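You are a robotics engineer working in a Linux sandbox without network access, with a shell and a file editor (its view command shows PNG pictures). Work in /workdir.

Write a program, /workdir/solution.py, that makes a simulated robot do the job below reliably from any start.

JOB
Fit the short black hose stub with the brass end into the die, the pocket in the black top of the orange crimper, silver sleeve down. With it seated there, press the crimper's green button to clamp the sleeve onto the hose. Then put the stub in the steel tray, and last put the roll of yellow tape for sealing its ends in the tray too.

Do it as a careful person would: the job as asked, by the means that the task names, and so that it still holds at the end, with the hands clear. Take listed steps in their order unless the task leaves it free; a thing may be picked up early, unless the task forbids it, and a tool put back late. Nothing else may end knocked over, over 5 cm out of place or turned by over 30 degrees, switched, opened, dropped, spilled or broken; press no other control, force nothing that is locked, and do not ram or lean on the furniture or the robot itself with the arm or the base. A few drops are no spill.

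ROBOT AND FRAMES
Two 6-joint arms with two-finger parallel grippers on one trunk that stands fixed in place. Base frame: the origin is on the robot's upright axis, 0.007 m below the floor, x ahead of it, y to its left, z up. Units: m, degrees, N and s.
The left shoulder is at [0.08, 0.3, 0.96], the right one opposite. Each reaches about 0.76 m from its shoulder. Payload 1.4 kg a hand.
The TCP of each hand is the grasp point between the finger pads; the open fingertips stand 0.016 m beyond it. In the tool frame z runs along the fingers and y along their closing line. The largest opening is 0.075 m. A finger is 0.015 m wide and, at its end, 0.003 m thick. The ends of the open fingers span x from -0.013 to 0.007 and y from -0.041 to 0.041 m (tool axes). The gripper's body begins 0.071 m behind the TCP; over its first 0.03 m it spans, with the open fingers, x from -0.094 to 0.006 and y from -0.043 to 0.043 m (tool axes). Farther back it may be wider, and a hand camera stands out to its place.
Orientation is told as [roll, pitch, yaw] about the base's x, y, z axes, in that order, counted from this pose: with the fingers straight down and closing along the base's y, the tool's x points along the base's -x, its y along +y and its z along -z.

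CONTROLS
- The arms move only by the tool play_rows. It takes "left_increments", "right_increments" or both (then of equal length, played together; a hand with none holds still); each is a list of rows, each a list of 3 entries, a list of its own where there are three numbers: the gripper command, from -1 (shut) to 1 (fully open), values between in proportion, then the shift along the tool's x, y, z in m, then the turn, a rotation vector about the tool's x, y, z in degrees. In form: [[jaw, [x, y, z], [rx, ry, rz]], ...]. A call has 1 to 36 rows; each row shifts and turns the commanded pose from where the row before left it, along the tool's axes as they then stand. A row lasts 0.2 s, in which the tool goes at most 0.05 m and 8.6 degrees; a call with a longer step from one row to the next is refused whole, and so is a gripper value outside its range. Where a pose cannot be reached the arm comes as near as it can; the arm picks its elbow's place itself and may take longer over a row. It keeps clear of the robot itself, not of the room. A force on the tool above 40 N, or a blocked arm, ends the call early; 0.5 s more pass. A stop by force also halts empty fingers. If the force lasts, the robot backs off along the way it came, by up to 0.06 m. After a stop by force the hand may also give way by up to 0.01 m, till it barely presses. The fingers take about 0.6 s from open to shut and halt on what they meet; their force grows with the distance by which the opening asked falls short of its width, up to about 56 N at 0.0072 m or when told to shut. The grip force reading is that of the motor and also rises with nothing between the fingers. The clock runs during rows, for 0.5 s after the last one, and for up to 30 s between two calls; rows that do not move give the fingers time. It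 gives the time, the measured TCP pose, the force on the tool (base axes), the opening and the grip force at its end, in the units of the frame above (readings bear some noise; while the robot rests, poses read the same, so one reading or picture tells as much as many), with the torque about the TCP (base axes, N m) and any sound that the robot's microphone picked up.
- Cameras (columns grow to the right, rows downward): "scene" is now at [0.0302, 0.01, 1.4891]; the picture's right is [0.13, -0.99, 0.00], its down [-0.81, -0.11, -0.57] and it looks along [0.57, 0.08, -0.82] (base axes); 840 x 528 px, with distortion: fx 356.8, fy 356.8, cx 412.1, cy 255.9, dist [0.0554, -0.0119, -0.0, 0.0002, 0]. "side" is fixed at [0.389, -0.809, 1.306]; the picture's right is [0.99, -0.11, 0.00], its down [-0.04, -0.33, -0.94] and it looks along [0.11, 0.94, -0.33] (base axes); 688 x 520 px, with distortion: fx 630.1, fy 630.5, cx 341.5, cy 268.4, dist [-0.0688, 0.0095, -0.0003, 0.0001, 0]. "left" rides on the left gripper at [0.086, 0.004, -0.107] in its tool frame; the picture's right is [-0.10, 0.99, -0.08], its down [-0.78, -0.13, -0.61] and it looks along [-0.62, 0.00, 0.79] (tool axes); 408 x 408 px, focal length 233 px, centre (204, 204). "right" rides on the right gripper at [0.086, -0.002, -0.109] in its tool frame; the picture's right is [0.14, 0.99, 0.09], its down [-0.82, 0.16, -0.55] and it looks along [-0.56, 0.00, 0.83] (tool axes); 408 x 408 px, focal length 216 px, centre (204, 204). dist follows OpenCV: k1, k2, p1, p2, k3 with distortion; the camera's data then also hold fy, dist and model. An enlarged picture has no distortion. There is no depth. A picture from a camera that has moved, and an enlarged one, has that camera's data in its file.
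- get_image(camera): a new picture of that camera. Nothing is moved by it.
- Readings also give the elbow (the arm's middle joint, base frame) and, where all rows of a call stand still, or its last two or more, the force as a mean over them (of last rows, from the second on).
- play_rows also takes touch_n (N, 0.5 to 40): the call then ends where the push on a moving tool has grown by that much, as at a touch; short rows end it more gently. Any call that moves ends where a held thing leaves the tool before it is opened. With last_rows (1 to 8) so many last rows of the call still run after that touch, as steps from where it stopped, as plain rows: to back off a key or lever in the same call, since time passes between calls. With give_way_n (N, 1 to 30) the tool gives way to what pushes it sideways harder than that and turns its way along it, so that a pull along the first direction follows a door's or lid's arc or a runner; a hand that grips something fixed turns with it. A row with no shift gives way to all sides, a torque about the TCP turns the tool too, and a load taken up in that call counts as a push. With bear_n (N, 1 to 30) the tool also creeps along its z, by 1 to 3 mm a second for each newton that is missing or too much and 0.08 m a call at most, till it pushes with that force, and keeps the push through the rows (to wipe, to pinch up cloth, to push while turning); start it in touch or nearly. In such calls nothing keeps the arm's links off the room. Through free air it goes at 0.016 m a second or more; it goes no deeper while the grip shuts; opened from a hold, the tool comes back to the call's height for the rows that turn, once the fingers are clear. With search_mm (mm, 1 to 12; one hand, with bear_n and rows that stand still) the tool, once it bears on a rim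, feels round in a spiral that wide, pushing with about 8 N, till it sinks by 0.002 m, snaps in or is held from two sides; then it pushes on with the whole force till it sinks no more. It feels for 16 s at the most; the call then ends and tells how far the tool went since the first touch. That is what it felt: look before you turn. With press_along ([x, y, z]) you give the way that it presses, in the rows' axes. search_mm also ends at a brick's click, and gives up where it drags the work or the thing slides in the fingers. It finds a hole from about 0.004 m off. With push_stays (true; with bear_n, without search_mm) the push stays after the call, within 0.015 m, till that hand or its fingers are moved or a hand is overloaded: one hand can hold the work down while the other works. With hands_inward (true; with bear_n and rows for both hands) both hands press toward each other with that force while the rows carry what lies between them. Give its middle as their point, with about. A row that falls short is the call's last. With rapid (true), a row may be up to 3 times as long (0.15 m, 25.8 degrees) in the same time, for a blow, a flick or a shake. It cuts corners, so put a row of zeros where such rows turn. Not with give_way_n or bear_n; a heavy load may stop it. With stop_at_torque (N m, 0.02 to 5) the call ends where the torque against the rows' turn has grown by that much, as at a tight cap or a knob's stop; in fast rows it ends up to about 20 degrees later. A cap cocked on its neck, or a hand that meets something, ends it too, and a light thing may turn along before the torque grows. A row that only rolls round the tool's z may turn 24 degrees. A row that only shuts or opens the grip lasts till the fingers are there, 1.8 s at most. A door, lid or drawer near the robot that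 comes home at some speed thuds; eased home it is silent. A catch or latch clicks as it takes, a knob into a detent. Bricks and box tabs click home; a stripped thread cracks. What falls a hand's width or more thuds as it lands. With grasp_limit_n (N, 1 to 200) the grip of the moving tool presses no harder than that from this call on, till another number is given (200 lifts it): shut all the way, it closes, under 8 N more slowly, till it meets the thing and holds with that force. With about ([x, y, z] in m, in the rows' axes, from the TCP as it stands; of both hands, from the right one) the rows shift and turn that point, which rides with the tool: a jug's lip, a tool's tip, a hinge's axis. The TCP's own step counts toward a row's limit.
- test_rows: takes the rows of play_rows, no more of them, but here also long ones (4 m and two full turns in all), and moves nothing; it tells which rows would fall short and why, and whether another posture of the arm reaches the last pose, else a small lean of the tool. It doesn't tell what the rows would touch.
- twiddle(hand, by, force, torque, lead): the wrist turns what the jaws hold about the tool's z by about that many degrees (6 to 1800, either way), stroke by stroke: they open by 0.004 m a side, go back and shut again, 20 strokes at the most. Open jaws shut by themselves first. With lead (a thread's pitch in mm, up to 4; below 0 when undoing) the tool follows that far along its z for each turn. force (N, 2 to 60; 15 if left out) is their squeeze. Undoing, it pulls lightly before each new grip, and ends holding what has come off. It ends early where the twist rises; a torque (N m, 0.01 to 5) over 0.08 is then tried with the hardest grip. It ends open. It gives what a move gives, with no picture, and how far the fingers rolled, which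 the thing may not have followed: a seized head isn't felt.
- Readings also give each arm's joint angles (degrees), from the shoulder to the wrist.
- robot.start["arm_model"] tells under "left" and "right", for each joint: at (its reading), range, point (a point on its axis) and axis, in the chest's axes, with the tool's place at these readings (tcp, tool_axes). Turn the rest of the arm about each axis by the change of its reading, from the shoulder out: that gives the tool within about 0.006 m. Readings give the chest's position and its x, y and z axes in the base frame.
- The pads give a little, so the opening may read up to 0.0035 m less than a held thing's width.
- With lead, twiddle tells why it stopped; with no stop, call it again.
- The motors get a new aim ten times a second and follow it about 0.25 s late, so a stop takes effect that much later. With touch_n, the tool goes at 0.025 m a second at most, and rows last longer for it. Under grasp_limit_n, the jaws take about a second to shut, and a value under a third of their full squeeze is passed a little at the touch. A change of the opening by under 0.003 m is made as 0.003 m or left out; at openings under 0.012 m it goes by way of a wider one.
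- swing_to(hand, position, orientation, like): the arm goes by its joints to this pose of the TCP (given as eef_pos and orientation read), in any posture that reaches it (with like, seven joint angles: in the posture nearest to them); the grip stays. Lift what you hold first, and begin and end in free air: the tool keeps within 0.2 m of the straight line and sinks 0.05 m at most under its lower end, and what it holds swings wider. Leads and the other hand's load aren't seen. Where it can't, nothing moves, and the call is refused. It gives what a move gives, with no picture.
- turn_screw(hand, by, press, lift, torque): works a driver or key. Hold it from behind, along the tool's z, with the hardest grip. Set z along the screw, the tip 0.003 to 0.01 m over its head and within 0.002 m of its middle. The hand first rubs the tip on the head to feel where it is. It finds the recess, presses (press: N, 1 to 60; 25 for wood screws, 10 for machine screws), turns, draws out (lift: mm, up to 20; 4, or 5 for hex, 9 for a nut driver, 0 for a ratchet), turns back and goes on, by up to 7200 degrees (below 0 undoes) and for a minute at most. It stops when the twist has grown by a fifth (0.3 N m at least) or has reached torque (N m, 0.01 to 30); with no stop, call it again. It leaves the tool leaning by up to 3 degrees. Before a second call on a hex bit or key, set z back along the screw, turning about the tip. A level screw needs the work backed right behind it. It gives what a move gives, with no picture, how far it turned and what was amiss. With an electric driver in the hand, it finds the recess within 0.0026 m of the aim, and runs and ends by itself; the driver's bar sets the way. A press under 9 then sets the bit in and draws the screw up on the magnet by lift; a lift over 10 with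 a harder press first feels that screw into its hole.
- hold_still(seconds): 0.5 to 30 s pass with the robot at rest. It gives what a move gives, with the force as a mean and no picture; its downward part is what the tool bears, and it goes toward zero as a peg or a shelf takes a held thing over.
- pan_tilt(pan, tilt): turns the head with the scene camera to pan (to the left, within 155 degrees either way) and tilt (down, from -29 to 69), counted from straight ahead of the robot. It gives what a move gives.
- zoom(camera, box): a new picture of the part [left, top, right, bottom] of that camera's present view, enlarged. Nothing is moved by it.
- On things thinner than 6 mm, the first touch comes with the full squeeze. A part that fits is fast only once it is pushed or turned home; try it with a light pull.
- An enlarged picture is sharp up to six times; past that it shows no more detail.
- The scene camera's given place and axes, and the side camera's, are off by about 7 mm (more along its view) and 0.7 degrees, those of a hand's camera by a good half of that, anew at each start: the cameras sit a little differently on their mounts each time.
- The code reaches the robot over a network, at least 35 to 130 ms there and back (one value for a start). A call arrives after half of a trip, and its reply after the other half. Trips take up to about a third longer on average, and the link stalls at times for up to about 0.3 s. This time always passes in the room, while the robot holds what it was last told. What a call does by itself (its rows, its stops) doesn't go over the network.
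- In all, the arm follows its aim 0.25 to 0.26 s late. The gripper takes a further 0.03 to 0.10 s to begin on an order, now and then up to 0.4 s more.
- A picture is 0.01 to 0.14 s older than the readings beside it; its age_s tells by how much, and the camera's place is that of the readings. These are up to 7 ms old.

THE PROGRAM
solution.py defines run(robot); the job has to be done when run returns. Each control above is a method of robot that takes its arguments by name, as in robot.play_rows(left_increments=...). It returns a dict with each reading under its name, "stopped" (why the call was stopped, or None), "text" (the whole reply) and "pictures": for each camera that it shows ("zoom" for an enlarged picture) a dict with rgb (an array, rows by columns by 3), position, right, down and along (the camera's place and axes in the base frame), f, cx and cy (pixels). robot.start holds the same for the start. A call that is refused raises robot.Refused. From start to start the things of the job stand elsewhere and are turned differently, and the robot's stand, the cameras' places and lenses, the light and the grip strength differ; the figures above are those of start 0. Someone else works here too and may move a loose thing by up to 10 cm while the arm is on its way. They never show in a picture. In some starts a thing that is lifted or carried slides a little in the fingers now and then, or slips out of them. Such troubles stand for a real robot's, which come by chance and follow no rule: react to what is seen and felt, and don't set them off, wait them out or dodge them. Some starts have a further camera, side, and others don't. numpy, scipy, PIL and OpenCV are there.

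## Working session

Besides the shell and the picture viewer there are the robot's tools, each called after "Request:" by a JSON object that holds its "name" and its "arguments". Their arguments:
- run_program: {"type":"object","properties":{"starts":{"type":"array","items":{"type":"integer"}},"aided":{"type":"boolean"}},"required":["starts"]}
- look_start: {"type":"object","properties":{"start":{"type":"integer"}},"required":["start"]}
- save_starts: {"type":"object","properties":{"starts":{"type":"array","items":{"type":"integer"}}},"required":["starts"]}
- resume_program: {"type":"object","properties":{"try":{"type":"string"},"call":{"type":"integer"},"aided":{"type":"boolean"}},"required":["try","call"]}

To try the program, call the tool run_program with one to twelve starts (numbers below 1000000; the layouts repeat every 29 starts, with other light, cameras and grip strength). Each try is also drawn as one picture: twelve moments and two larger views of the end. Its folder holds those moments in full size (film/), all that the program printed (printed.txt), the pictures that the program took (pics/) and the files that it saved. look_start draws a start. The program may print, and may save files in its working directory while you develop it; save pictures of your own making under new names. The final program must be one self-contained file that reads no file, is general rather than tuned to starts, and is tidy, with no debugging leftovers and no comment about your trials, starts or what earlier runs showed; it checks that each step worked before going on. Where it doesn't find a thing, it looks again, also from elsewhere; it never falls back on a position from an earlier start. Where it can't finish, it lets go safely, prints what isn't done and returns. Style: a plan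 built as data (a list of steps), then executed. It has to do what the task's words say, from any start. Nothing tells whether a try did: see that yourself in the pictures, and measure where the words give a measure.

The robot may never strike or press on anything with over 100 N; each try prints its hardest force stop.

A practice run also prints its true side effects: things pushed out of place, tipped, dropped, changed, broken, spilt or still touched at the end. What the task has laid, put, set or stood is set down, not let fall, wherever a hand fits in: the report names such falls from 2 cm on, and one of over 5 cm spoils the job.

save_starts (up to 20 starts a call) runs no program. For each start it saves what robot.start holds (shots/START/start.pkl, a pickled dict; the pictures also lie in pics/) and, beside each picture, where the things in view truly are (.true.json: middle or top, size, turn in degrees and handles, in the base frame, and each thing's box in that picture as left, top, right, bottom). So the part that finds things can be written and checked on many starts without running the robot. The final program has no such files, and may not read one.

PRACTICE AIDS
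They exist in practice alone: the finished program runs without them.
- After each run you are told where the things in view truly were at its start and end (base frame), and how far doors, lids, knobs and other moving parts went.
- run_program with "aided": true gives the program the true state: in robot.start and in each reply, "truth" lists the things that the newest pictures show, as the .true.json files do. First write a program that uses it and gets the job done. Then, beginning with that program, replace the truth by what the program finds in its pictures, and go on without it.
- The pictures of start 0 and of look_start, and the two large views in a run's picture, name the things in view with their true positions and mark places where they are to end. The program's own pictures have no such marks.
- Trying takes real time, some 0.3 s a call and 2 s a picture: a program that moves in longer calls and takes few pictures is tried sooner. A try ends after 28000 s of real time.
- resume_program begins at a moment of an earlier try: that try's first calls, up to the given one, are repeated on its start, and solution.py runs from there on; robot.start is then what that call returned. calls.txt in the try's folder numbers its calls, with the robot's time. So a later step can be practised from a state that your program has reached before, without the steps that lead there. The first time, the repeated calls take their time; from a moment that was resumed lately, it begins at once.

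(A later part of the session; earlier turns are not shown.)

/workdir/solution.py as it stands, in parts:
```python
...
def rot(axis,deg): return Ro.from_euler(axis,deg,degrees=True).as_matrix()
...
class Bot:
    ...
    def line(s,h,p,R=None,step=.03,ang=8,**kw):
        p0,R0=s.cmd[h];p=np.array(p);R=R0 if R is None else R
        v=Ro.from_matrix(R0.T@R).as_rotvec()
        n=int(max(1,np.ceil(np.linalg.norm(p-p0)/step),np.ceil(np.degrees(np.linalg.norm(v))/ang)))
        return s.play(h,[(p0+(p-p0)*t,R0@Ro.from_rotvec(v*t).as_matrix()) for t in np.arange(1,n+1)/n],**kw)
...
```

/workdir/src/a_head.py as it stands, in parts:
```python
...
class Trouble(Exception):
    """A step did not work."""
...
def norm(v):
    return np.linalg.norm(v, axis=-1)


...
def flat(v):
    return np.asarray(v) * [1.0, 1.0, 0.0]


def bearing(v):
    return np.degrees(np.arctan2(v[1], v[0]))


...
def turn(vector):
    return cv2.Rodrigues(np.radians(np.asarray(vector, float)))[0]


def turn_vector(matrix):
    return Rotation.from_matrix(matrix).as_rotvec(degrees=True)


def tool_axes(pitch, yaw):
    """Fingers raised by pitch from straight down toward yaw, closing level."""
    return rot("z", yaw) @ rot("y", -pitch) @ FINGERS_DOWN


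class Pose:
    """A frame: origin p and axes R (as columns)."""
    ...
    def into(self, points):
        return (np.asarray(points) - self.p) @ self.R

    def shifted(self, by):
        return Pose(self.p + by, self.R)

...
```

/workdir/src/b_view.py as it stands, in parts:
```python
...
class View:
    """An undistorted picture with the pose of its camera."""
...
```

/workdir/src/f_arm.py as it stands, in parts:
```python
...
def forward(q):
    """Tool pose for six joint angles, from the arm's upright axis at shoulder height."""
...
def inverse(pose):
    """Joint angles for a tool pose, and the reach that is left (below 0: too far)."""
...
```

```bash
cd /workdir; cat > src/g_robot.py <<'E'

# --------------------------------------------------------------------- robot

JOINT_FRICTION = np.array([0.15, 0.45, 0.45, 0.4, 0.3, 0.2])
ERROR_SPREAD = np.array([0.7, 0.8, 0.8, 3.5, 2.5, 3.5, 0.03, 0.03, 0.03, 0.3, 0.3, 0.3])


class Link:
    """The robot's controls, with its newest readings."""

    def __init__(self, robot):
        self.robot, self.state = robot, robot.start

    def call(self, control, **arguments):
        try:
            reply = getattr(self.robot, control)(**arguments)
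        except self.robot.Refused as refusal:
            raise Trouble(f"{control} was refused: {refusal}") from None
        if "left_eef_pos" in reply:
            self.state = reply
        return reply

    def picture(self, camera, whole, points, margin):
        """A new picture; given points, enlarged round them as they lie in the view whole."""
        if points is None:
            return View(self.call("get_image", camera=camera)["pictures"][camera])
        pixels = np.clip(whole.pixels(np.reshape(points, (-1, 3))), 0, whole.size)
        low, high = pixels.min(0), pixels.max(0)
        size = whole.size * np.clip(((high - low + 2 * margin * whole.f) / whole.size).max(), 1 / 6, 1)
        corner = np.clip((low + high - size) / 2, 0, whole.size - size)
        part = [int(v) for v in np.r_[corner, corner + size]]
        return View(self.call("zoom", camera=camera, box=part)["pictures"]["zoom"])


class Head:
    """The scene camera, with the correction of its mount."""

    def __init__(self, link):
        self.link = link
        self.correction = Pose(np.zeros(3), np.eye(3))
        self.whole = View(link.robot.start["pictures"]["scene"])

    def turn_to(self, pan, tilt):
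        self.link.call("pan_tilt", pan=pan, tilt=tilt)
        self.link.call("hold_still", seconds=0.5)
        return self.look()

    def look(self, points=None, margin=0.03):
        self.whole.pose = self.whole.given @ self.correction
        view = self.link.picture("scene", self.whole, points, margin)
        view.pose = view.given @ self.correction
        if points is None:
            self.whole = view
        return view


class Arm:
    """One arm and its camera. Poses are true ones; self.error links them to the readings."""

    def __init__(self, link, hand):
        start = link.robot.start
        self.link, self.hand = link, hand
        self.base = flat(start["arm_model"][hand]["point"][0]) + start["chest position"]
        self.side = np.sign(self.base[1])
        self.error = np.zeros(12)    # joint offsets, shift of the base, turn of the camera
        self.command = self.reading()
        self.aim = self.joints()
        self.sag, self.heading = np.zeros(6), np.zeros(6)
        self.jaw = 1.0
        self.whole = View(start["pictures"][hand])
        self.mount = self.given_mount = self.reading().inverse() @ self.whole.given
        self.sightings = []

    def reading(self):
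        angles = Rotation.from_euler("xyz", self.link.state[f"{self.hand}_orientation"], degrees=True)
        return Pose(self.link.state[f"{self.hand}_eef_pos"], angles.as_matrix() @ FINGERS_DOWN)

    def opening(self):
        return self.link.state[f"{self.hand}_gripper_width"]

    def joints(self, reading=None):
        return inverse((reading or self.reading()).shifted(-self.base))[0]

    def pose_at(self, joints, error=None):
        error = self.error if error is None else error
        return forward(joints + error[:6]).shifted(self.base + error[6:9])

    def camera_at(self, joints, error):
        return self.pose_at(joints, error) @ Pose(np.zeros(3), turn(error[9:])) @ self.mount

    def pose(self):
        return self.pose_at(self.joints())

    def solve(self, pose):
        joints, reach = inverse(pose.shifted(-self.base - self.error[6:9]))
        return joints - self.error[:6], reach

    def reaches(self, pose, spare=0.004):
        joints, reach = self.solve(pose)
        return reach > spare and np.all(joints > JOINT_LOW) and np.all(joints < JOINT_HIGH)

    def facing(self, point):
        return bearing(point - self.base - self.error[6:9])

    def look(self, points=None, margin=0.12):
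        self.whole.pose = self.camera_at(self.joints(), self.error)
        view = self.link.picture(self.hand, self.whole, points, margin)
        view.joints = self.joints(view.given @ self.given_mount.inverse())
        view.pose = self.camera_at(view.joints, self.error)
        return view

    def learn(self, view, spot):
        """Refit the errors of the readings, given a view whose pose is true round spot."""
        self.sightings.append((view.joints, view.pose, spot))
        rest = self.joints(Pose(self.base + [0.28, 0, -0.06], FINGERS_DOWN))

        def misses(error):
            parts = [error / ERROR_SPREAD, (self.pose_at(rest, error).p - self.pose_at(rest, 0 * error).p) / 0.007]
            for joints, true, point in self.sightings:
                camera = self.camera_at(joints, error)
                parts += [(camera.into(point) - true.into(point)) / 0.0015, turn_vector(camera.R @ true.R.T) / 0.4]
            return np.concatenate(parts)

        self.error = least_squares(misses, self.error, x_scale=ERROR_SPREAD, loss="soft_l1", f_scale=2.5).x

    def send(self, poses, **options):
        """Play commanded poses as rows; False where the robot stopped or fell short."""
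        rows, ends = [], []
        for start, end in zip([self.command] + poses, poses):
            twist = turn_vector(start.R.T @ end.R)
            count = 1 + int(max(norm(end.p - start.p) / 0.049, norm(twist) / 8.5))
            for k in range(count):
                shift = (end.p - start.p) / count
                rows.append([self.jaw, (shift @ start.R @ turn(twist * k / count)).tolist(), (twist / count).tolist()])
                ends.append(Pose(start.p + shift * (k + 1), start.R @ turn(twist * (k + 1) / count)))
        for k in range(0, len(rows), 36):
            reply = self.link.call("play_rows", **{f"{self.hand}_increments": rows[k:k + 36]}, **options)
            self.command = ends[k:k + 36][-1]
            if reply["stopped"] or "out of reach" in reply["text"]:
                self.command, self.aim = self.reading(), self.joints()
                self.sag, self.heading = np.zeros(6), np.zeros(6)
                return False
        return True

    def follow(self, path, **options):
        """Pass through true poses, leading each joint by its friction and its sag."""
        poses = []
        for pose in path:
            joints = np.clip(self.solve(pose)[0], JOINT_LOW, JOINT_HIGH)
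            self.heading = np.clip(self.heading + (joints - self.aim) / 0.15, -1, 1)
            self.aim = joints
            led = np.clip(joints + self.sag + JOINT_FRICTION * self.heading, JOINT_LOW - 1, JOINT_HIGH + 1)
            poses.append(forward(np.maximum(led, [-180, -180, 19, -180, -180, -180])).shifted(self.base))
        return self.send(poses + poses[-1:], **options)

    def slide(self, goal, step=0.02, **options):
        """Go in a straight line."""
        start = self.pose_at(self.aim)
        twist = turn_vector(start.R.T @ goal.R)
        count = 1 + int(max(norm(goal.p - start.p) / step, norm(twist) / 6))
        return self.follow([Pose(start.p + (goal.p - start.p) * t, start.R @ turn(twist * t))
                            for t in np.arange(1, count + 1) / count], **options)

    def arc(self, start, goal):
        """Poses along an eased arc round the arm's upright axis."""
        def terms(pose):
            q = self.solve(pose)[0] + self.error[:6]
            out = pose.p - self.base
            return np.array([bearing(out), norm(out[:2]), out[2], q[0], q[1] + q[2] + q[3], q[4], q[5]])

        a, b = terms(start), terms(goal)
        count = 2 + int(max(norm(goal.p - start.p) / 0.035, np.abs(b - a)[3:].sum() / 9,
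                            norm(turn_vector(start.R.T @ goal.R)) / 6))
        path = []
        for t in np.arange(1, count + 1) / count:
            way, out, up, swing, dip, aside, roll = a + (b - a) * (t - 0.05 * np.sin(2 * np.pi * t))
            path.append(Pose(self.base + rot("z", way) @ [out, 0, up], forward([swing, 0, 0, dip, aside, roll]).R))
        return path

    def travel(self, *goals):
        """Go through free air by way of these poses."""
        stations = [self.pose_at(self.aim), *goals]
        if not self.follow([pose for a, b in zip(stations, goals) for pose in self.arc(a, b)]):
            raise Trouble(f"the {self.hand} arm was stopped on its way")

    def settle(self, tolerance=0.0015, rounds=4):
        """Work off what the soft joints still lack to the pose that was aimed at."""
        goal = self.pose_at(self.aim)
        for _ in range(rounds):
            now = self.pose()
            if norm(goal.p - now.p) < tolerance and norm(turn_vector(goal.R @ now.R.T)) < 600 * tolerance:
                break
            miss = self.aim - self.joints()
            if self.aim[2] < 32:    # nearly stretched: the elbow hardly moves the hand
                miss += np.array([0, 0.49, -1, 0.51, 0, 0]) * (miss[2] - np.clip(miss[2], -0.7, 0.7))
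            self.heading = np.clip(self.heading + miss / 0.3, -1, 1)
            self.sag = np.clip(self.sag + 0.8 * miss, -4, 4)
            self.follow([goal])

    def go(self, goal, step=0.02, tolerance=0.0015):
        if not self.slide(goal, step):
            raise Trouble(f"the {self.hand} arm was stopped on its way")
        self.settle(tolerance)

    def grip(self, opening, force=200):
        """Set the fingers and wait till they rest; gives their opening."""
        self.jaw = float(np.clip(2 * opening / FULL_OPENING - 1, -1, 1))
        for k in range(4):
            before = self.opening()
            self.send([self.command], grasp_limit_n=force)
            if abs(self.opening() - opening) < 0.001 or (k and abs(self.opening() - before) < 0.0007):
                break
        return self.opening()

E
cat > e4.py <<'E'
def run(robot):
    global JOINT_FRICTION
    np.set_printoptions(precision=1,suppress=True,linewidth=170)
    link=Link(robot);a=Arm(link,'right');F=JOINT_FRICTION
    a.travel(Pose([.35,-.35,1.12],tool_axes(60,0)),Pose([.55,-.3,1.15],tool_axes(80,0)))
    for k in (0,.7,1.3):
        JOINT_FRICTION=F*k;rng=np.random.default_rng(0);E=[]
        for i in range(10):
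            g=Pose([.58,-.3,1.15]+rng.normal(size=3)*[.04,.03,.02],tool_axes(80,0)) if i%2==0 else g.shifted(rng.normal(size=3)*.003)
            a.slide(g);e=[norm(a.pose().p-g.p)]
            for r in range(3): a.settle(.001,1);e.append(norm(a.pose().p-g.p))
            E.append(e)
        E=np.array(E)*1e3;print(k,E[::2].mean(0),E[1::2].mean(0),E.max(0),a.sag)
    t=link.state['time_s'];print(a.grip(0),link.state['time_s']-t,a.grip(.03),link.state['time_s']-t,a.grip(.075),link.state['time_s']-t)
E
cat src/*.py e4.py > solution.py
```

```text
(no output)
```

Request:
{"name": "run_program", "arguments": {"starts": [1,6], "aided": true}}

```text
start 1: the program ran to its end; ended at 114 s after 101 calls; force stops 0; side effects: none; picture: runs/007_start1/film.png
truly, at the start (base frame, m): hydraulic hose stub middle [0.462, -0.014, 0.97], turned -87.0 degrees; crimp button middle [0.616, -0.15, 0.925], slid to -0.0 (shut 0.0, open 0.004); parts tray middle [0.448, 0.183, 0.906], turned -109.0 degrees; electrical tape roll middle [0.484, 0.388, 0.898], turned -62.0 degrees; wheel spacer middle [0.618, 0.459, 0.897], turned 145.0 degrees; rusty brake rotor middle [0.602, -0.51, 0.907], turned 93.0 degrees
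truly, at the end (base frame, m): hydraulic hose stub middle [0.462, -0.014, 0.97], turned -87.0 degrees; crimp button middle [0.616, -0.15, 0.925], slid to -0.0 (shut 0.0, open 0.004); parts tray middle [0.448, 0.183, 0.906], turned -109.0 degrees; electrical tape roll middle [0.484, 0.388, 0.898], turned -62.0 degrees; crimper jaw middle [0.708, -0.075, 0.968], slid to 0.0 (shut 0.0, open 0.018); rusty brake rotor middle [0.602, -0.51, 0.907], turned 93.0 degrees; wheel spacer middle [0.618, 0.459, 0.897], turned 145.0 degrees; brake rotor middle [0.869, -0.546, 0.907], turned -167.0 degrees
truly, parts that move: crimp button slides from 0 (shut) to 4 (open) mm: -0 at the start, -0 to -0 on the way, -0 at the end; crimper jaw slides from 0 (shut) to 18 (open) mm: 0 at the start, 0 to 0 on the way, 0 at the end
0 [5.  1.3 1.  1.2] [2.  2.7 1.4 1.3] [6.  5.6 2.9 3.3] [-0.1 -0.9  0.5 -0.1 -0.2 -0.4]
0.7 [4.  1.5 1.  0.8] [2.7 1.4 0.9 1.2] [6.5 2.8 1.9 1.7] [-0.2 -0.6  0.3 -0.3 -0.  -0.1]
1.3 [3.4 2.5 2.3 2.2] [3.3 1.9 2.5 2.5] [4.3 4.5 4.2 4.9] [ 0.1 -0.  -0.4  0.2  0.1  0.1]
0.0 1.1000000000000085 0.03 2.1000000000000085 0.0749 3.799999999999997

start 6: the program ran to its end; ended at 125 s after 105 calls; force stops 0; side effects: none; picture: runs/007_start6/film.png
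truly, at the start (base frame, m): hydraulic hose stub middle [0.48, -0.041, 0.955], turned -75.0 degrees; crimp button middle [0.623, -0.192, 0.91], slid to -0.0 (shut 0.0, open 0.004); parts tray middle [0.497, 0.205, 0.892], turned -16.0 degrees; electrical tape roll middle [0.545, 0.385, 0.884], turned -123.0 degrees; rusty brake rotor middle [0.552, -0.554, 0.892], turned 38.0 degrees; wheel spacer middle [0.703, 0.389, 0.882], turned 136.0 degrees
truly, at the end (base frame, m): hydraulic hose stub middle [0.48, -0.041, 0.955], turned -75.0 degrees; crimp button middle [0.623, -0.192, 0.91], slid to -0.0 (shut 0.0, open 0.004); parts tray middle [0.497, 0.205, 0.892], turned -16.0 degrees; electrical tape roll middle [0.545, 0.385, 0.884], turned -123.0 degrees; crimper jaw middle [0.721, -0.126, 0.953], slid to 0.0 (shut 0.0, open 0.018); rusty brake rotor middle [0.552, -0.554, 0.892], turned 38.0 degrees; wheel spacer middle [0.703, 0.389, 0.882], turned 136.0 degrees
truly, parts that move: crimp button slides from 0 (shut) to 4 (open) mm: -0 at the start, -0 to -0 on the way, -0 at the end; crimper jaw slides from 0 (shut) to 18 (open) mm: 0 at the start, 0 to 0 on the way, 0 at the end
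0 [5.  2.3 2.1 0.9] [2.8 3.1 1.4 1.4] [7.8 7.  3.2 1.9] [-0.  -0.7  0.7 -0.1 -0.2 -0.4]
0.7 [4.4 2.6 0.9 0.8] [3.7 2.2 1.4 1. ] [10.5  5.5  3.7  2. ] [-0.  -0.6  0.2 -0.4 -0.2  0.1]
1.3 [3.2 1.7 1.9 1.3] [2.1 1.3 1.  1.2] [4.4 3.2 2.8 2.9] [-0.  -0.6  0.6 -0.7  0.1  0.1]
0.0 1.4000000000000057 0.03 2.4000000000000057 0.0749 3.5
```

```bash
cd /workdir && ls -la . src && cat src/a_head.py src/b_view.py
```

```text
.:
total 148
drwxr-xr-x  8 agent agent  4096 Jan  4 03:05 .
drwxr-xr-x 22 root  root   4096 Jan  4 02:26 ..
-rw-r--r--  1 agent agent  2619 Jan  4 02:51 cal.py
-rw-r--r--  1 agent agent  2128 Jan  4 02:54 calf.py
-rw-r--r--  1 agent agent  1464 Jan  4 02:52 dev.py
-rw-r--r--  1 agent agent  1455 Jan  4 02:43 e1.py
-rw-r--r--  1 agent agent  1771 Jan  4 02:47 e2.py
-rw-r--r--  1 agent agent  1764 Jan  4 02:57 e3.py
-rw-r--r--  1 agent agent   872 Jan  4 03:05 e4.py
-rw-r--r--  1 agent agent   742 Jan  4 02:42 kin0.py
-rw-r--r--  1 agent agent  5202 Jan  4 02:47 lib0.py
-rw-r--r--  1 agent agent  2552 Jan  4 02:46 m1.py
-rw-r--r--  1 agent agent   787 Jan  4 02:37 mont.py
drwxr-xr-x  2 agent agent  4096 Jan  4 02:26 pics
drwxr-xr-x 15 agent agent  4096 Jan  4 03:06 runs
drwxr-xr-x 29 agent agent  4096 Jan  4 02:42 shots
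-rw-r--r--  1 agent agent 32176 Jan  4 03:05 solution.py
drwxr-xr-x  2 agent agent  4096 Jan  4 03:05 src
drwxr-xr-x  3 agent agent  4096 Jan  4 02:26 start0
-rw-r--r--  1 agent agent   769 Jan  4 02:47 t1.py
-rw-r--r--  1 agent agent  1615 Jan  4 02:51 t2.py
-rw-r--r--  1 agent agent   437 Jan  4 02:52 t3.py
-rw-r--r--  1 agent agent  2164 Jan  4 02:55 t4.py
-rw-r--r--  1 agent agent  2062 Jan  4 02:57 t5.py
-rw-r--r--  1 agent agent   300 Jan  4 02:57 t6.py
-rw-r--r--  1 agent agent  1511 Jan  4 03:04 t7.py
-rw-r--r--  1 agent agent  1532 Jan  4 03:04 t8.py
drwxr-xr-x  2 agent agent  4096 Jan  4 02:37 v
-rw-r--r--  1 agent agent   328 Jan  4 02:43 vl.py

src:
total 48
drwxr-xr-x 2 agent agent 4096 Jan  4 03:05 .
drwxr-xr-x 8 agent agent 4096 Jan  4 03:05 ..
-rw-r--r-- 1 agent agent 2191 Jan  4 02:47 a_head.py
-rw-r--r-- 1 agent agent 5949 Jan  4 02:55 b_view.py
-rw-r--r-- 1 agent agent 6333 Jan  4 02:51 c_crimper.py
-rw-r--r-- 1 agent agent 3842 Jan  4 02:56 d_stub.py
-rw-r--r-- 1 agent agent 3020 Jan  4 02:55 f_arm.py
-rw-r--r-- 1 agent agent 9969 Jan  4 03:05 g_robot.py
"""Crimp the hose stub, then lay it and the roll of tape in the steel tray.

The bolted-down crimper is the common reference: every camera that sees it is
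placed against it, which takes out the errors of the camera mounts and of the
arms' readings. Lengths are in metres, angles in degrees.
"""
import itertools

import cv2
import numpy as np
from scipy import ndimage
from scipy.optimize import least_squares
from scipy.spatial import ConvexHull
from scipy.spatial.transform import Rotation


class Trouble(Exception):
    """A step did not work."""


# ------------------------------------------------------------------ geometry

UP = np.array([0.0, 0.0, 1.0])
FINGERS_DOWN = np.diag([-1.0, 1.0, -1.0])


def norm(v):
    return np.linalg.norm(v, axis=-1)


def unit(v):
    v = np.asarray(v, float)
    return v / np.maximum(norm(v), 1e-12)[..., None]


def flat(v):
    return np.asarray(v) * [1.0, 1.0, 0.0]


def bearing(v):
    return np.degrees(np.arctan2(v[1], v[0]))


def rot(axis, degrees):
    c, s = np.cos(np.radians(degrees)), np.sin(np.radians(degrees))
    if axis == "x":
        return np.array([[1, 0, 0], [0, c, -s], [0, s, c]])
    if axis == "y":
        return np.array([[c, 0, s], [0, 1, 0], [-s, 0, c]])
    return np.array([[c, -s, 0], [s, c, 0], [0, 0, 1]])


def turn(vector):
    return cv2.Rodrigues(np.radians(np.asarray(vector, float)))[0]


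def turn_vector(matrix):
    return Rotation.from_matrix(matrix).as_rotvec(degrees=True)


def tool_axes(pitch, yaw):
    """Fingers raised by pitch from straight down toward yaw, closing level."""
    return rot("z", yaw) @ rot("y", -pitch) @ FINGERS_DOWN


class Pose:
    """A frame: origin p and axes R (as columns)."""

    def __init__(self, p, R):
        self.p, self.R = np.array(p, float), np.array(R, float)

    def out(self, local):
        return np.asarray(local) @ self.R.T + self.p

    def into(self, points):
        return (np.asarray(points) - self.p) @ self.R

    def shifted(self, by):
        return Pose(self.p + by, self.R)

    def inverse(self):
        return Pose(-self.p @ self.R, self.R.T)

    def __matmul__(self, other):
        return Pose(self.out(other.p), self.R @ other.R)


# ------------------------------------------------------------------ pictures

TONE_FLOOR = 40.0


class View:
    """An undistorted picture with the pose of its camera."""

    def __init__(self, picture):
        self.f = float(picture["f"])
        self.centre = np.array([picture["cx"], picture["cy"]], float) - 0.5
        rgb = np.ascontiguousarray(picture["rgb"], np.uint8)
        if "dist" in picture:
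            ideal = np.array([[self.f, 0, self.centre[0]], [0, self.f, self.centre[1]], [0, 0, 1]])
            lens = ideal.copy()
            lens[1, 1] = picture.get("fy", self.f)
            rgb = cv2.undistort(rgb, lens, np.array(picture["dist"], float), None, ideal)
        self.rgb = rgb.astype(np.float32)
        self.size = np.array(rgb.shape[1::-1])
        u, _, vt = np.linalg.svd(np.column_stack([picture[k] for k in ("right", "down", "along")]))
        self.given = Pose(picture["position"], u @ vt)
        self.pose = self.given
        self.softened = {}

    def depth(self, points):
        return self.pose.into(points)[..., 2]

    def pixels(self, points, pose=None):
        q = (pose or self.pose).into(points)
        return self.centre + self.f * q[..., :2] / np.maximum(q[..., 2:], 1e-3)

    def rays(self, pixels):
        xy = (np.asarray(pixels, float) - self.centre) / self.f
        return unit(np.concatenate([xy, np.ones_like(xy[..., :1])], -1)) @ self.pose.R.T

    def at_height(self, pixels, z):
        rays = self.rays(pixels)
        return self.pose.p + rays * (z - self.pose.p[2]) / np.minimum(rays[..., 2:], -1e-3)

    def inside(self, pixels, margin=2):
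        return np.all((pixels >= margin) & (pixels <= self.size - 1 - margin), -1)

    def tones(self, pixels, softness):
        """Logarithmic colours at pixels, blurred by about softness pixels."""
        level = int(np.clip(round(2 * np.log2(softness)), -1, 6))
        if level not in self.softened:
            self.softened[level] = np.log(blur(self.rgb, 2 ** (level / 2)) + TONE_FLOOR)
        return sample(self.softened[level], pixels)

    def contrast(self, points, outward, width):
        """Strength (0 to 1) of the edge at points, and whether it is lighter outward."""
        scale = self.f / max(np.median(self.depth(points.reshape(-1, 3)[::17])), 0.03)
        pixels = self.pixels(points)
        reach = max(width * scale, 1.2)
        step = unit(self.pixels(points + 1e-4 * outward) - pixels) * reach
        change = self.tones(pixels + step, reach / 2.5) - self.tones(pixels - step, reach / 2.5)
        size = np.maximum(norm(change) - 0.03, 0)
        return size / (size + 0.3) * self.inside(pixels), change.sum(-1) > 0

    def colours(self, points):
        return np.exp(self.tones(self.pixels(points), 1.0)) - TONE_FLOOR

    def grid(self, step):
        return np.stack(np.meshgrid(*(np.arange(0.0, n, step) for n in self.size)), -1)


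def sample(image, pixels):
    """Bilinear values of a picture at pixels (..., 2)."""
    points = np.asarray(pixels, np.float32).reshape(-1, 2)
    padded = np.pad(points, ((0, -len(points) % 1024), (0, 0))).reshape(-1, 1024, 2)
    values = cv2.remap(image, padded, None, cv2.INTER_LINEAR, borderMode=cv2.BORDER_REPLICATE)
    values = values.reshape((-1,) + image.shape[2:])[:len(points)]
    return values.reshape(np.shape(pixels)[:-1] + image.shape[2:])


def blur(image, sigma):
    return cv2.GaussianBlur(image, (0, 0), sigma)


def peaks(response):
    """Sub-sample place (from the middle) and height of each row's maximum."""
    rows = np.arange(len(response))
    best = np.clip(response.argmax(1), 1, response.shape[1] - 2)
    a, b, c = (response[rows, best + k] for k in (-1, 0, 1))
    fine = np.clip(0.5 * (a - c) / np.minimum(a - 2 * b + c, -1e-9), -1, 1)
    return best + fine - (response.shape[1] - 1) / 2, b


def falling_edges(image, pixels, normals, reach):
    """Offset and strength of the steepest fall of a picture along each normal."""
    steps = np.arange(-reach - 1, reach + 2.0)
    profile = sample(image, pixels[:, None] + normals[:, None] * steps[:, None])
    return peaks((profile[:, :-2] - profile[:, 2:]) * (1 - 0.3 * (steps[1:-1] / reach) ** 2))


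def robust_fit(misses, start, spread, scale):
    """Parameters that make the misses small, outliers aside, under a prior round zero."""
    x, spread = np.array(start, float), np.asarray(spread, float)
    for _ in range(6):
        miss = misses(x)
        slope = np.column_stack([misses(x + d) - miss for d in np.diag(spread * 1e-3)]) / 1e-3
        weight = 1 / (scale ** 2 + miss ** 2) * min(1.0, 40 / len(miss))
        normal = slope.T @ (slope * weight[:, None]) + np.eye(len(x))
        x = x - spread * np.linalg.solve(normal, slope.T @ (weight * miss) + x / spread)
    return x


def search(score, spread, coarse, fine, count=2000, pull=0.004):
    """Parameters near zero with the best score(candidates, edge width), and that score."""
    dice = np.random.default_rng(1)
    tries = dice.normal(size=(count, len(spread))) * dice.uniform(0.3, 1.6, (count, 1))
    for width in np.r_[np.geomspace(coarse, fine, 10), [fine] * 5]:
        value = score(tries * spread, width)
        order = np.argsort(pull * (tries ** 2).sum(1) - value)[:24]
        best = tries[order]
        a, b, c = best[dice.integers(len(best), size=(3, 300))]
        jitter = dice.normal(size=a.shape) * dice.uniform(0, 0.4, (len(a), 1)) * width / coarse
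        tries = np.vstack([best, a + dice.uniform(0, 1, (len(a), 1)) * (b - c) + jitter])
    return best[0] * spread, value[order[0]]


def blobs(mask, least):
    """Pixel lists of a mask's connected parts, the largest first."""
    count, labels, stats, _ = cv2.connectedComponentsWithStats(mask.astype(np.uint8))
    order = sorted(range(1, count), key=lambda i: -stats[i, cv2.CC_STAT_AREA])
    return [np.argwhere(labels == i)[:, ::-1].astype(float)
            for i in order[:30] if stats[i, cv2.CC_STAT_AREA] >= least]
```

```bash
cd /workdir && cat src/c_crimper.py src/d_stub.py
```

```text
# ------------------------------------------------------------------- crimper
# Its frame: origin on the bench under the die, x into its front face, z up.

DIE_FLOOR = 0.060
DIE_RIM = 0.095
BUTTON_FACE = np.array([-0.105, -0.100, 0.036])


class Solid:
    """A convex part of the crimper."""

    def __init__(self, corners, orange):
        self.corners, self.orange = np.array(corners), orange
        self.faces = np.unique(ConvexHull(self.corners).equations.round(7), axis=0)

    def hit(self, eye, rays):
        """Distance along each ray to the part, infinite where it misses."""
        rate = rays @ self.faces[:, :3].T + 1e-12
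        cut = -(self.faces[:, :3] @ eye + self.faces[:, 3]) / rate
        near = np.where(rate < 0, cut, 0).max(-1)
        return np.where(near < np.where(rate > 0, cut, np.inf).min(-1), near, np.inf)


def box(low, high, bevel):
    middle, half = (np.array(high) + low) / 2, (np.array(high) - low) / 2
    return [middle + np.array(signs) * (half - bevel * (1 - keep))
            for signs in itertools.product((-1, 1), repeat=3) for keep in np.eye(3)]


def drum(ends, height, radius):
    angles = np.linspace(0, 2 * np.pi, 24, endpoint=False)
    return [[radius * np.cos(a), y, height + radius * np.sin(a)] for a in angles for y in ends]


CRIMPER = [
    Solid(box([-0.0905, -0.190, 0.008], [0.0885, 0.190, 0.060], 0.004), True),
    Solid(box([-0.0455, -0.191, 0.058], [0.0455, -0.0865, 0.080], 0.002), True),
    Solid(drum([-0.1905, -0.086], 0.100, 0.040), True),
    Solid(box([-0.050, -0.0855, 0.060], [0.050, 0.1195, 0.094], 0.002), False),
    Solid(box([-0.091, -0.0095, 0.020], [-0.090, 0.1495, 0.047], 0.0), False),
]


def first_hit(eye, rays):
    """Index of the crimper part that each ray meets (-1: none), and its distance."""
    hits = np.array([part.hit(eye, rays) for part in CRIMPER])
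    return np.where(np.isfinite(hits.min(0)), hits.argmin(0), -1), hits.min(0)


def parts_at(view, crimper, pixels):
    return first_hit(crimper.into(view.pose.p), view.rays(pixels) @ crimper.R)[0]


def is_orange(parts):
    return np.array([part.orange for part in CRIMPER] + [False])[parts]


def orange_of(view):
    """How much each pixel is the crimper's paint, from 0 to 1."""
    r, g, b = cv2.split(blur(view.rgb, 0.8))
    chroma = np.clip(np.minimum(r - b, 2.2 * (r - g)), 0, None)
    paint = (chroma > 0.6 * r) & (chroma > 50)
    level = np.percentile(chroma[paint], 60) if paint.sum() > 50 else 150.0
    return np.clip((chroma / level - 0.25) / 0.55, 0, 1).astype(np.float32)


def crimper_outline(view, crimper):
    """Points on the visible borders of the paint, with picture normals that leave it."""
    points, normals, owners = [], [], []
    for index, part in enumerate(CRIMPER):
        corners = crimper.out(part.corners)
        corners = corners[view.depth(corners) > 0.01]
        if len(corners) < 4:
            continue
        ring = corners[cv2.convexHull(view.pixels(corners).astype(np.float32), returnPoints=False)[:, 0]]
        for a, b in zip(ring, np.roll(ring, -1, 0)):
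            count = int(norm(b - a) / 0.005)
            along = unit(view.pixels(b) - view.pixels(a))
            points += [a + (b - a) * (k + 0.5) / count for k in range(count)]
            normals += [[along[1], -along[0]]] * count
            owners += [index] * count
    points, normals = np.reshape(points, (-1, 3)), np.reshape(normals, (-1, 2))
    pixels = view.pixels(points)
    inner, outer = (parts_at(view, crimper, pixels + side * normals) for side in (-1.0, 2.5))
    keep = (inner == owners) & (is_orange(inner) != is_orange(outer)) & view.inside(pixels, 4)
    return points[keep], (normals * np.where(is_orange(inner), 1, -1)[:, None])[keep]


def align_to_crimper(view, crimper, shift=0.012, angle=4.0):
    """Correct view.pose by the crimper's outline; gives the share of the outline that fits."""
    orange, start = orange_of(view), view.pose
    step = int(view.size[0] // 100)
    drawn = is_orange(parts_at(view, crimper, view.grid(step))).astype(np.float32)
    if drawn.sum() < 50:
        return 0.0
    pad = int(view.f * np.radians(2.2 * angle) / step) + 2
    seen = np.pad(orange[::step, ::step] - 0.4, pad)
    best = cv2.minMaxLoc(cv2.matchTemplate(seen, drawn - 0.7 * blur(drawn, 3), cv2.TM_CCORR))[3]
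    middle = view.grid(step)[drawn > 0].mean(0)
    swing = np.cross(view.rays(middle + (np.array(best) - pad) * step), view.rays(middle))

    def moved(x):
        return Pose(start.p + x[:3], turn(x[3:]) @ start.R)

    x = np.r_[0, 0, 0, np.degrees(swing)]
    for reach in (24, 16, 10, 6, 4, 3):
        view.pose = moved(x)
        points, normals = crimper_outline(view, crimper)
        if len(points) < 40:
            break
        pixels = view.pixels(points)
        offset, strength = falling_edges(orange, pixels, normals, reach)
        found = strength > 0.15
        if found.sum() < 30:
            break
        goal = pixels + normals * offset[:, None]

        def misses(x):
            return ((view.pixels(points, moved(x)) - goal) * normals).sum(1)[found]

        x = robust_fit(misses, x, [shift] * 3 + [angle] * 3, reach / 6)
    else:
        view.pose = moved(x)
        return (np.abs(misses(x)) < 1.3).sum() / len(points)
    view.pose = start
    return 0.0


def guess_crimper(view, bench):
    """Rough pose of the crimper from its green button and the paint round it, or None."""
    orange = orange_of(view)
    r, g, b = cv2.split(blur(view.rgb, 0.8))
    best, best_score = None, 0.3
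    for blob in blobs(g - np.maximum(r, b) > 0.25 * g + 6, 8):
        middle = blob.mean(0)
        ring = middle + 0.028 * view.f * np.array([[-1, 0], [1, 0], [-0.7, -0.7], [0, -1], [0.7, -0.7]])
        if sample(orange, ring).mean() < 0.4:
            continue
        face = view.at_height(middle, bench + BUTTON_FACE[2])
        for yaw in range(-40, 41, 4):
            pose = Pose(face - rot("z", yaw) @ BUTTON_FACE, rot("z", yaw))
            points, normals = crimper_outline(view, pose)
            if len(points) < 100:
                continue
            pixels = view.pixels(points)
            score = (sample(orange, pixels - 4 * normals) - sample(orange, pixels + 4 * normals)).mean()
            if score > best_score:
                best, best_score = pose, score
    return best


# ----------------------------------------------------------------- hose stub
# Its frame: origin at the sleeve's end, z toward the brass end.

STUB_LENGTH = 0.150
STUB_RADIUS = 0.012
SLEEVE_END, SLEEVE_RADIUS = 0.036, 0.0115
BRASS_START, BRASS_RADIUS = 0.1275, 0.0112
HOSE_RADIUS = 0.0085


def stub_pose(foot, axis):
    axis = unit(axis)
    side = unit(np.cross(axis, np.eye(3)[np.argmin(np.abs(axis))]))
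    return Pose(foot, np.column_stack([side, np.cross(axis, side), axis]))


def along_stub(stub, distance):
    return stub.p + np.multiply.outer(distance, stub.R[:, 2])


def lean_of(stub):
    return np.degrees(np.arccos(np.clip(stub.R[2, 2], -1, 1)))


def brassiness(rgb):
    r, g, b = np.moveaxis(rgb, -1, 0)
    hue = (g - b) / np.maximum(r - b, 1)
    tint = np.clip(((r - b) / (r + 10) - 0.25) / 0.3, 0, 1) * np.clip((hue - 0.2) / 0.15, 0, 1)
    return np.maximum(tint, np.clip((g - 225) / 30, 0, 0.8))


def blackness(rgb):
    high, low = rgb.max(-1), rgb.min(-1)
    return np.clip((130 - high) / 60, 0, 1) * np.clip((45 - (high - low)) / 20, 0, 1)


def stub_score(view, feet, axes, width):
    """How well stubs with these feet and axes match a picture, from 0 to 1."""
    eye = view.pose.p - feet
    eye_level = (eye * axes).sum(1)
    near = unit(eye - axes * eye_level[:, None])[:, None]
    feet, axes = feet[:, None], axes[:, None]
    side = np.cross(axes, near)

    def surface(level, toward, aside):
        return feet + axes * level[..., None] + near * toward[..., None] + side * aside[..., None]

    def flanks(start, end, radius, count):
        level, sign = np.repeat(np.linspace(start, end, count), 2), np.tile([-1.0, 1.0], count)
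        return view.contrast(surface(level, 0 * sign, radius * sign), side * sign[:, None], width)

    def rim(level, from_above, from_below):
        radius = np.where(eye_level > level, from_above, from_below)[:, None]
        angle = np.radians([-35, -12, 12, 35])
        points = surface(np.full(4, level), radius * np.cos(angle), radius * np.sin(angle))
        return view.contrast(points, axes, width)[0].mean(1)

    def face(start, end, radius, count):
        level, angle = np.repeat(np.linspace(start, end, count), 2), np.tile([-0.6, 0.6], count)
        return view.colours(surface(level, radius * np.cos(angle), radius * np.sin(angle)))

    hose, lighter = flanks(SLEEVE_END + 0.008, BRASS_START - 0.008, HOSE_RADIUS, 10)
    black = blackness(face(SLEEVE_END + 0.008, BRASS_START - 0.008, HOSE_RADIUS, 6)).mean(1)
    brass = brassiness(face(BRASS_START + 0.004, STUB_LENGTH - 0.004, BRASS_RADIUS, 3)).mean(1)
    edges = (0.36 * (hose * np.where(lighter, 1, 0.4)).mean(1)
             + 0.14 * flanks(BRASS_START + 0.004, STUB_LENGTH - 0.004, BRASS_RADIUS, 3)[0].mean(1)
             + 0.08 * flanks(0.005, SLEEVE_END - 0.003, SLEEVE_RADIUS, 4)[0].mean(1)
             + 0.16 * rim(BRASS_START, BRASS_RADIUS, BRASS_RADIUS)
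             + 0.10 * rim(STUB_LENGTH, -BRASS_RADIUS, BRASS_RADIUS)
             + 0.12 * rim(SLEEVE_END, HOSE_RADIUS, SLEEVE_RADIUS)
             + 0.04 * rim(0.0, SLEEVE_RADIUS, -SLEEVE_RADIUS))
    return (0.85 * edges + 0.15 * brass) * (0.4 + 0.6 * black)


def fit_stub(views, guess, shift, lean):
    """The stub's pose near a guess (shift: along base x, y, z), and its score in each view."""
    middle = along_stub(guess, STUB_LENGTH / 2)

    def place(x):
        axes = unit(guess.R[:, 2] + np.radians(x[:, 3:]) @ guess.R[:, :2].T)
        return middle + x[:, :3] - axes * STUB_LENGTH / 2, axes

    def score(x, width):
        return sum(stub_score(view, *place(x), width) for view in views)

    best, _ = search(score, np.r_[shift * np.ones(3), lean, lean], 0.004, 0.0006)
    feet, axes = place(best[None])
    return stub_pose(feet[0], axes[0]), [stub_score(view, feet, axes, 0.001)[0] for view in views]
```

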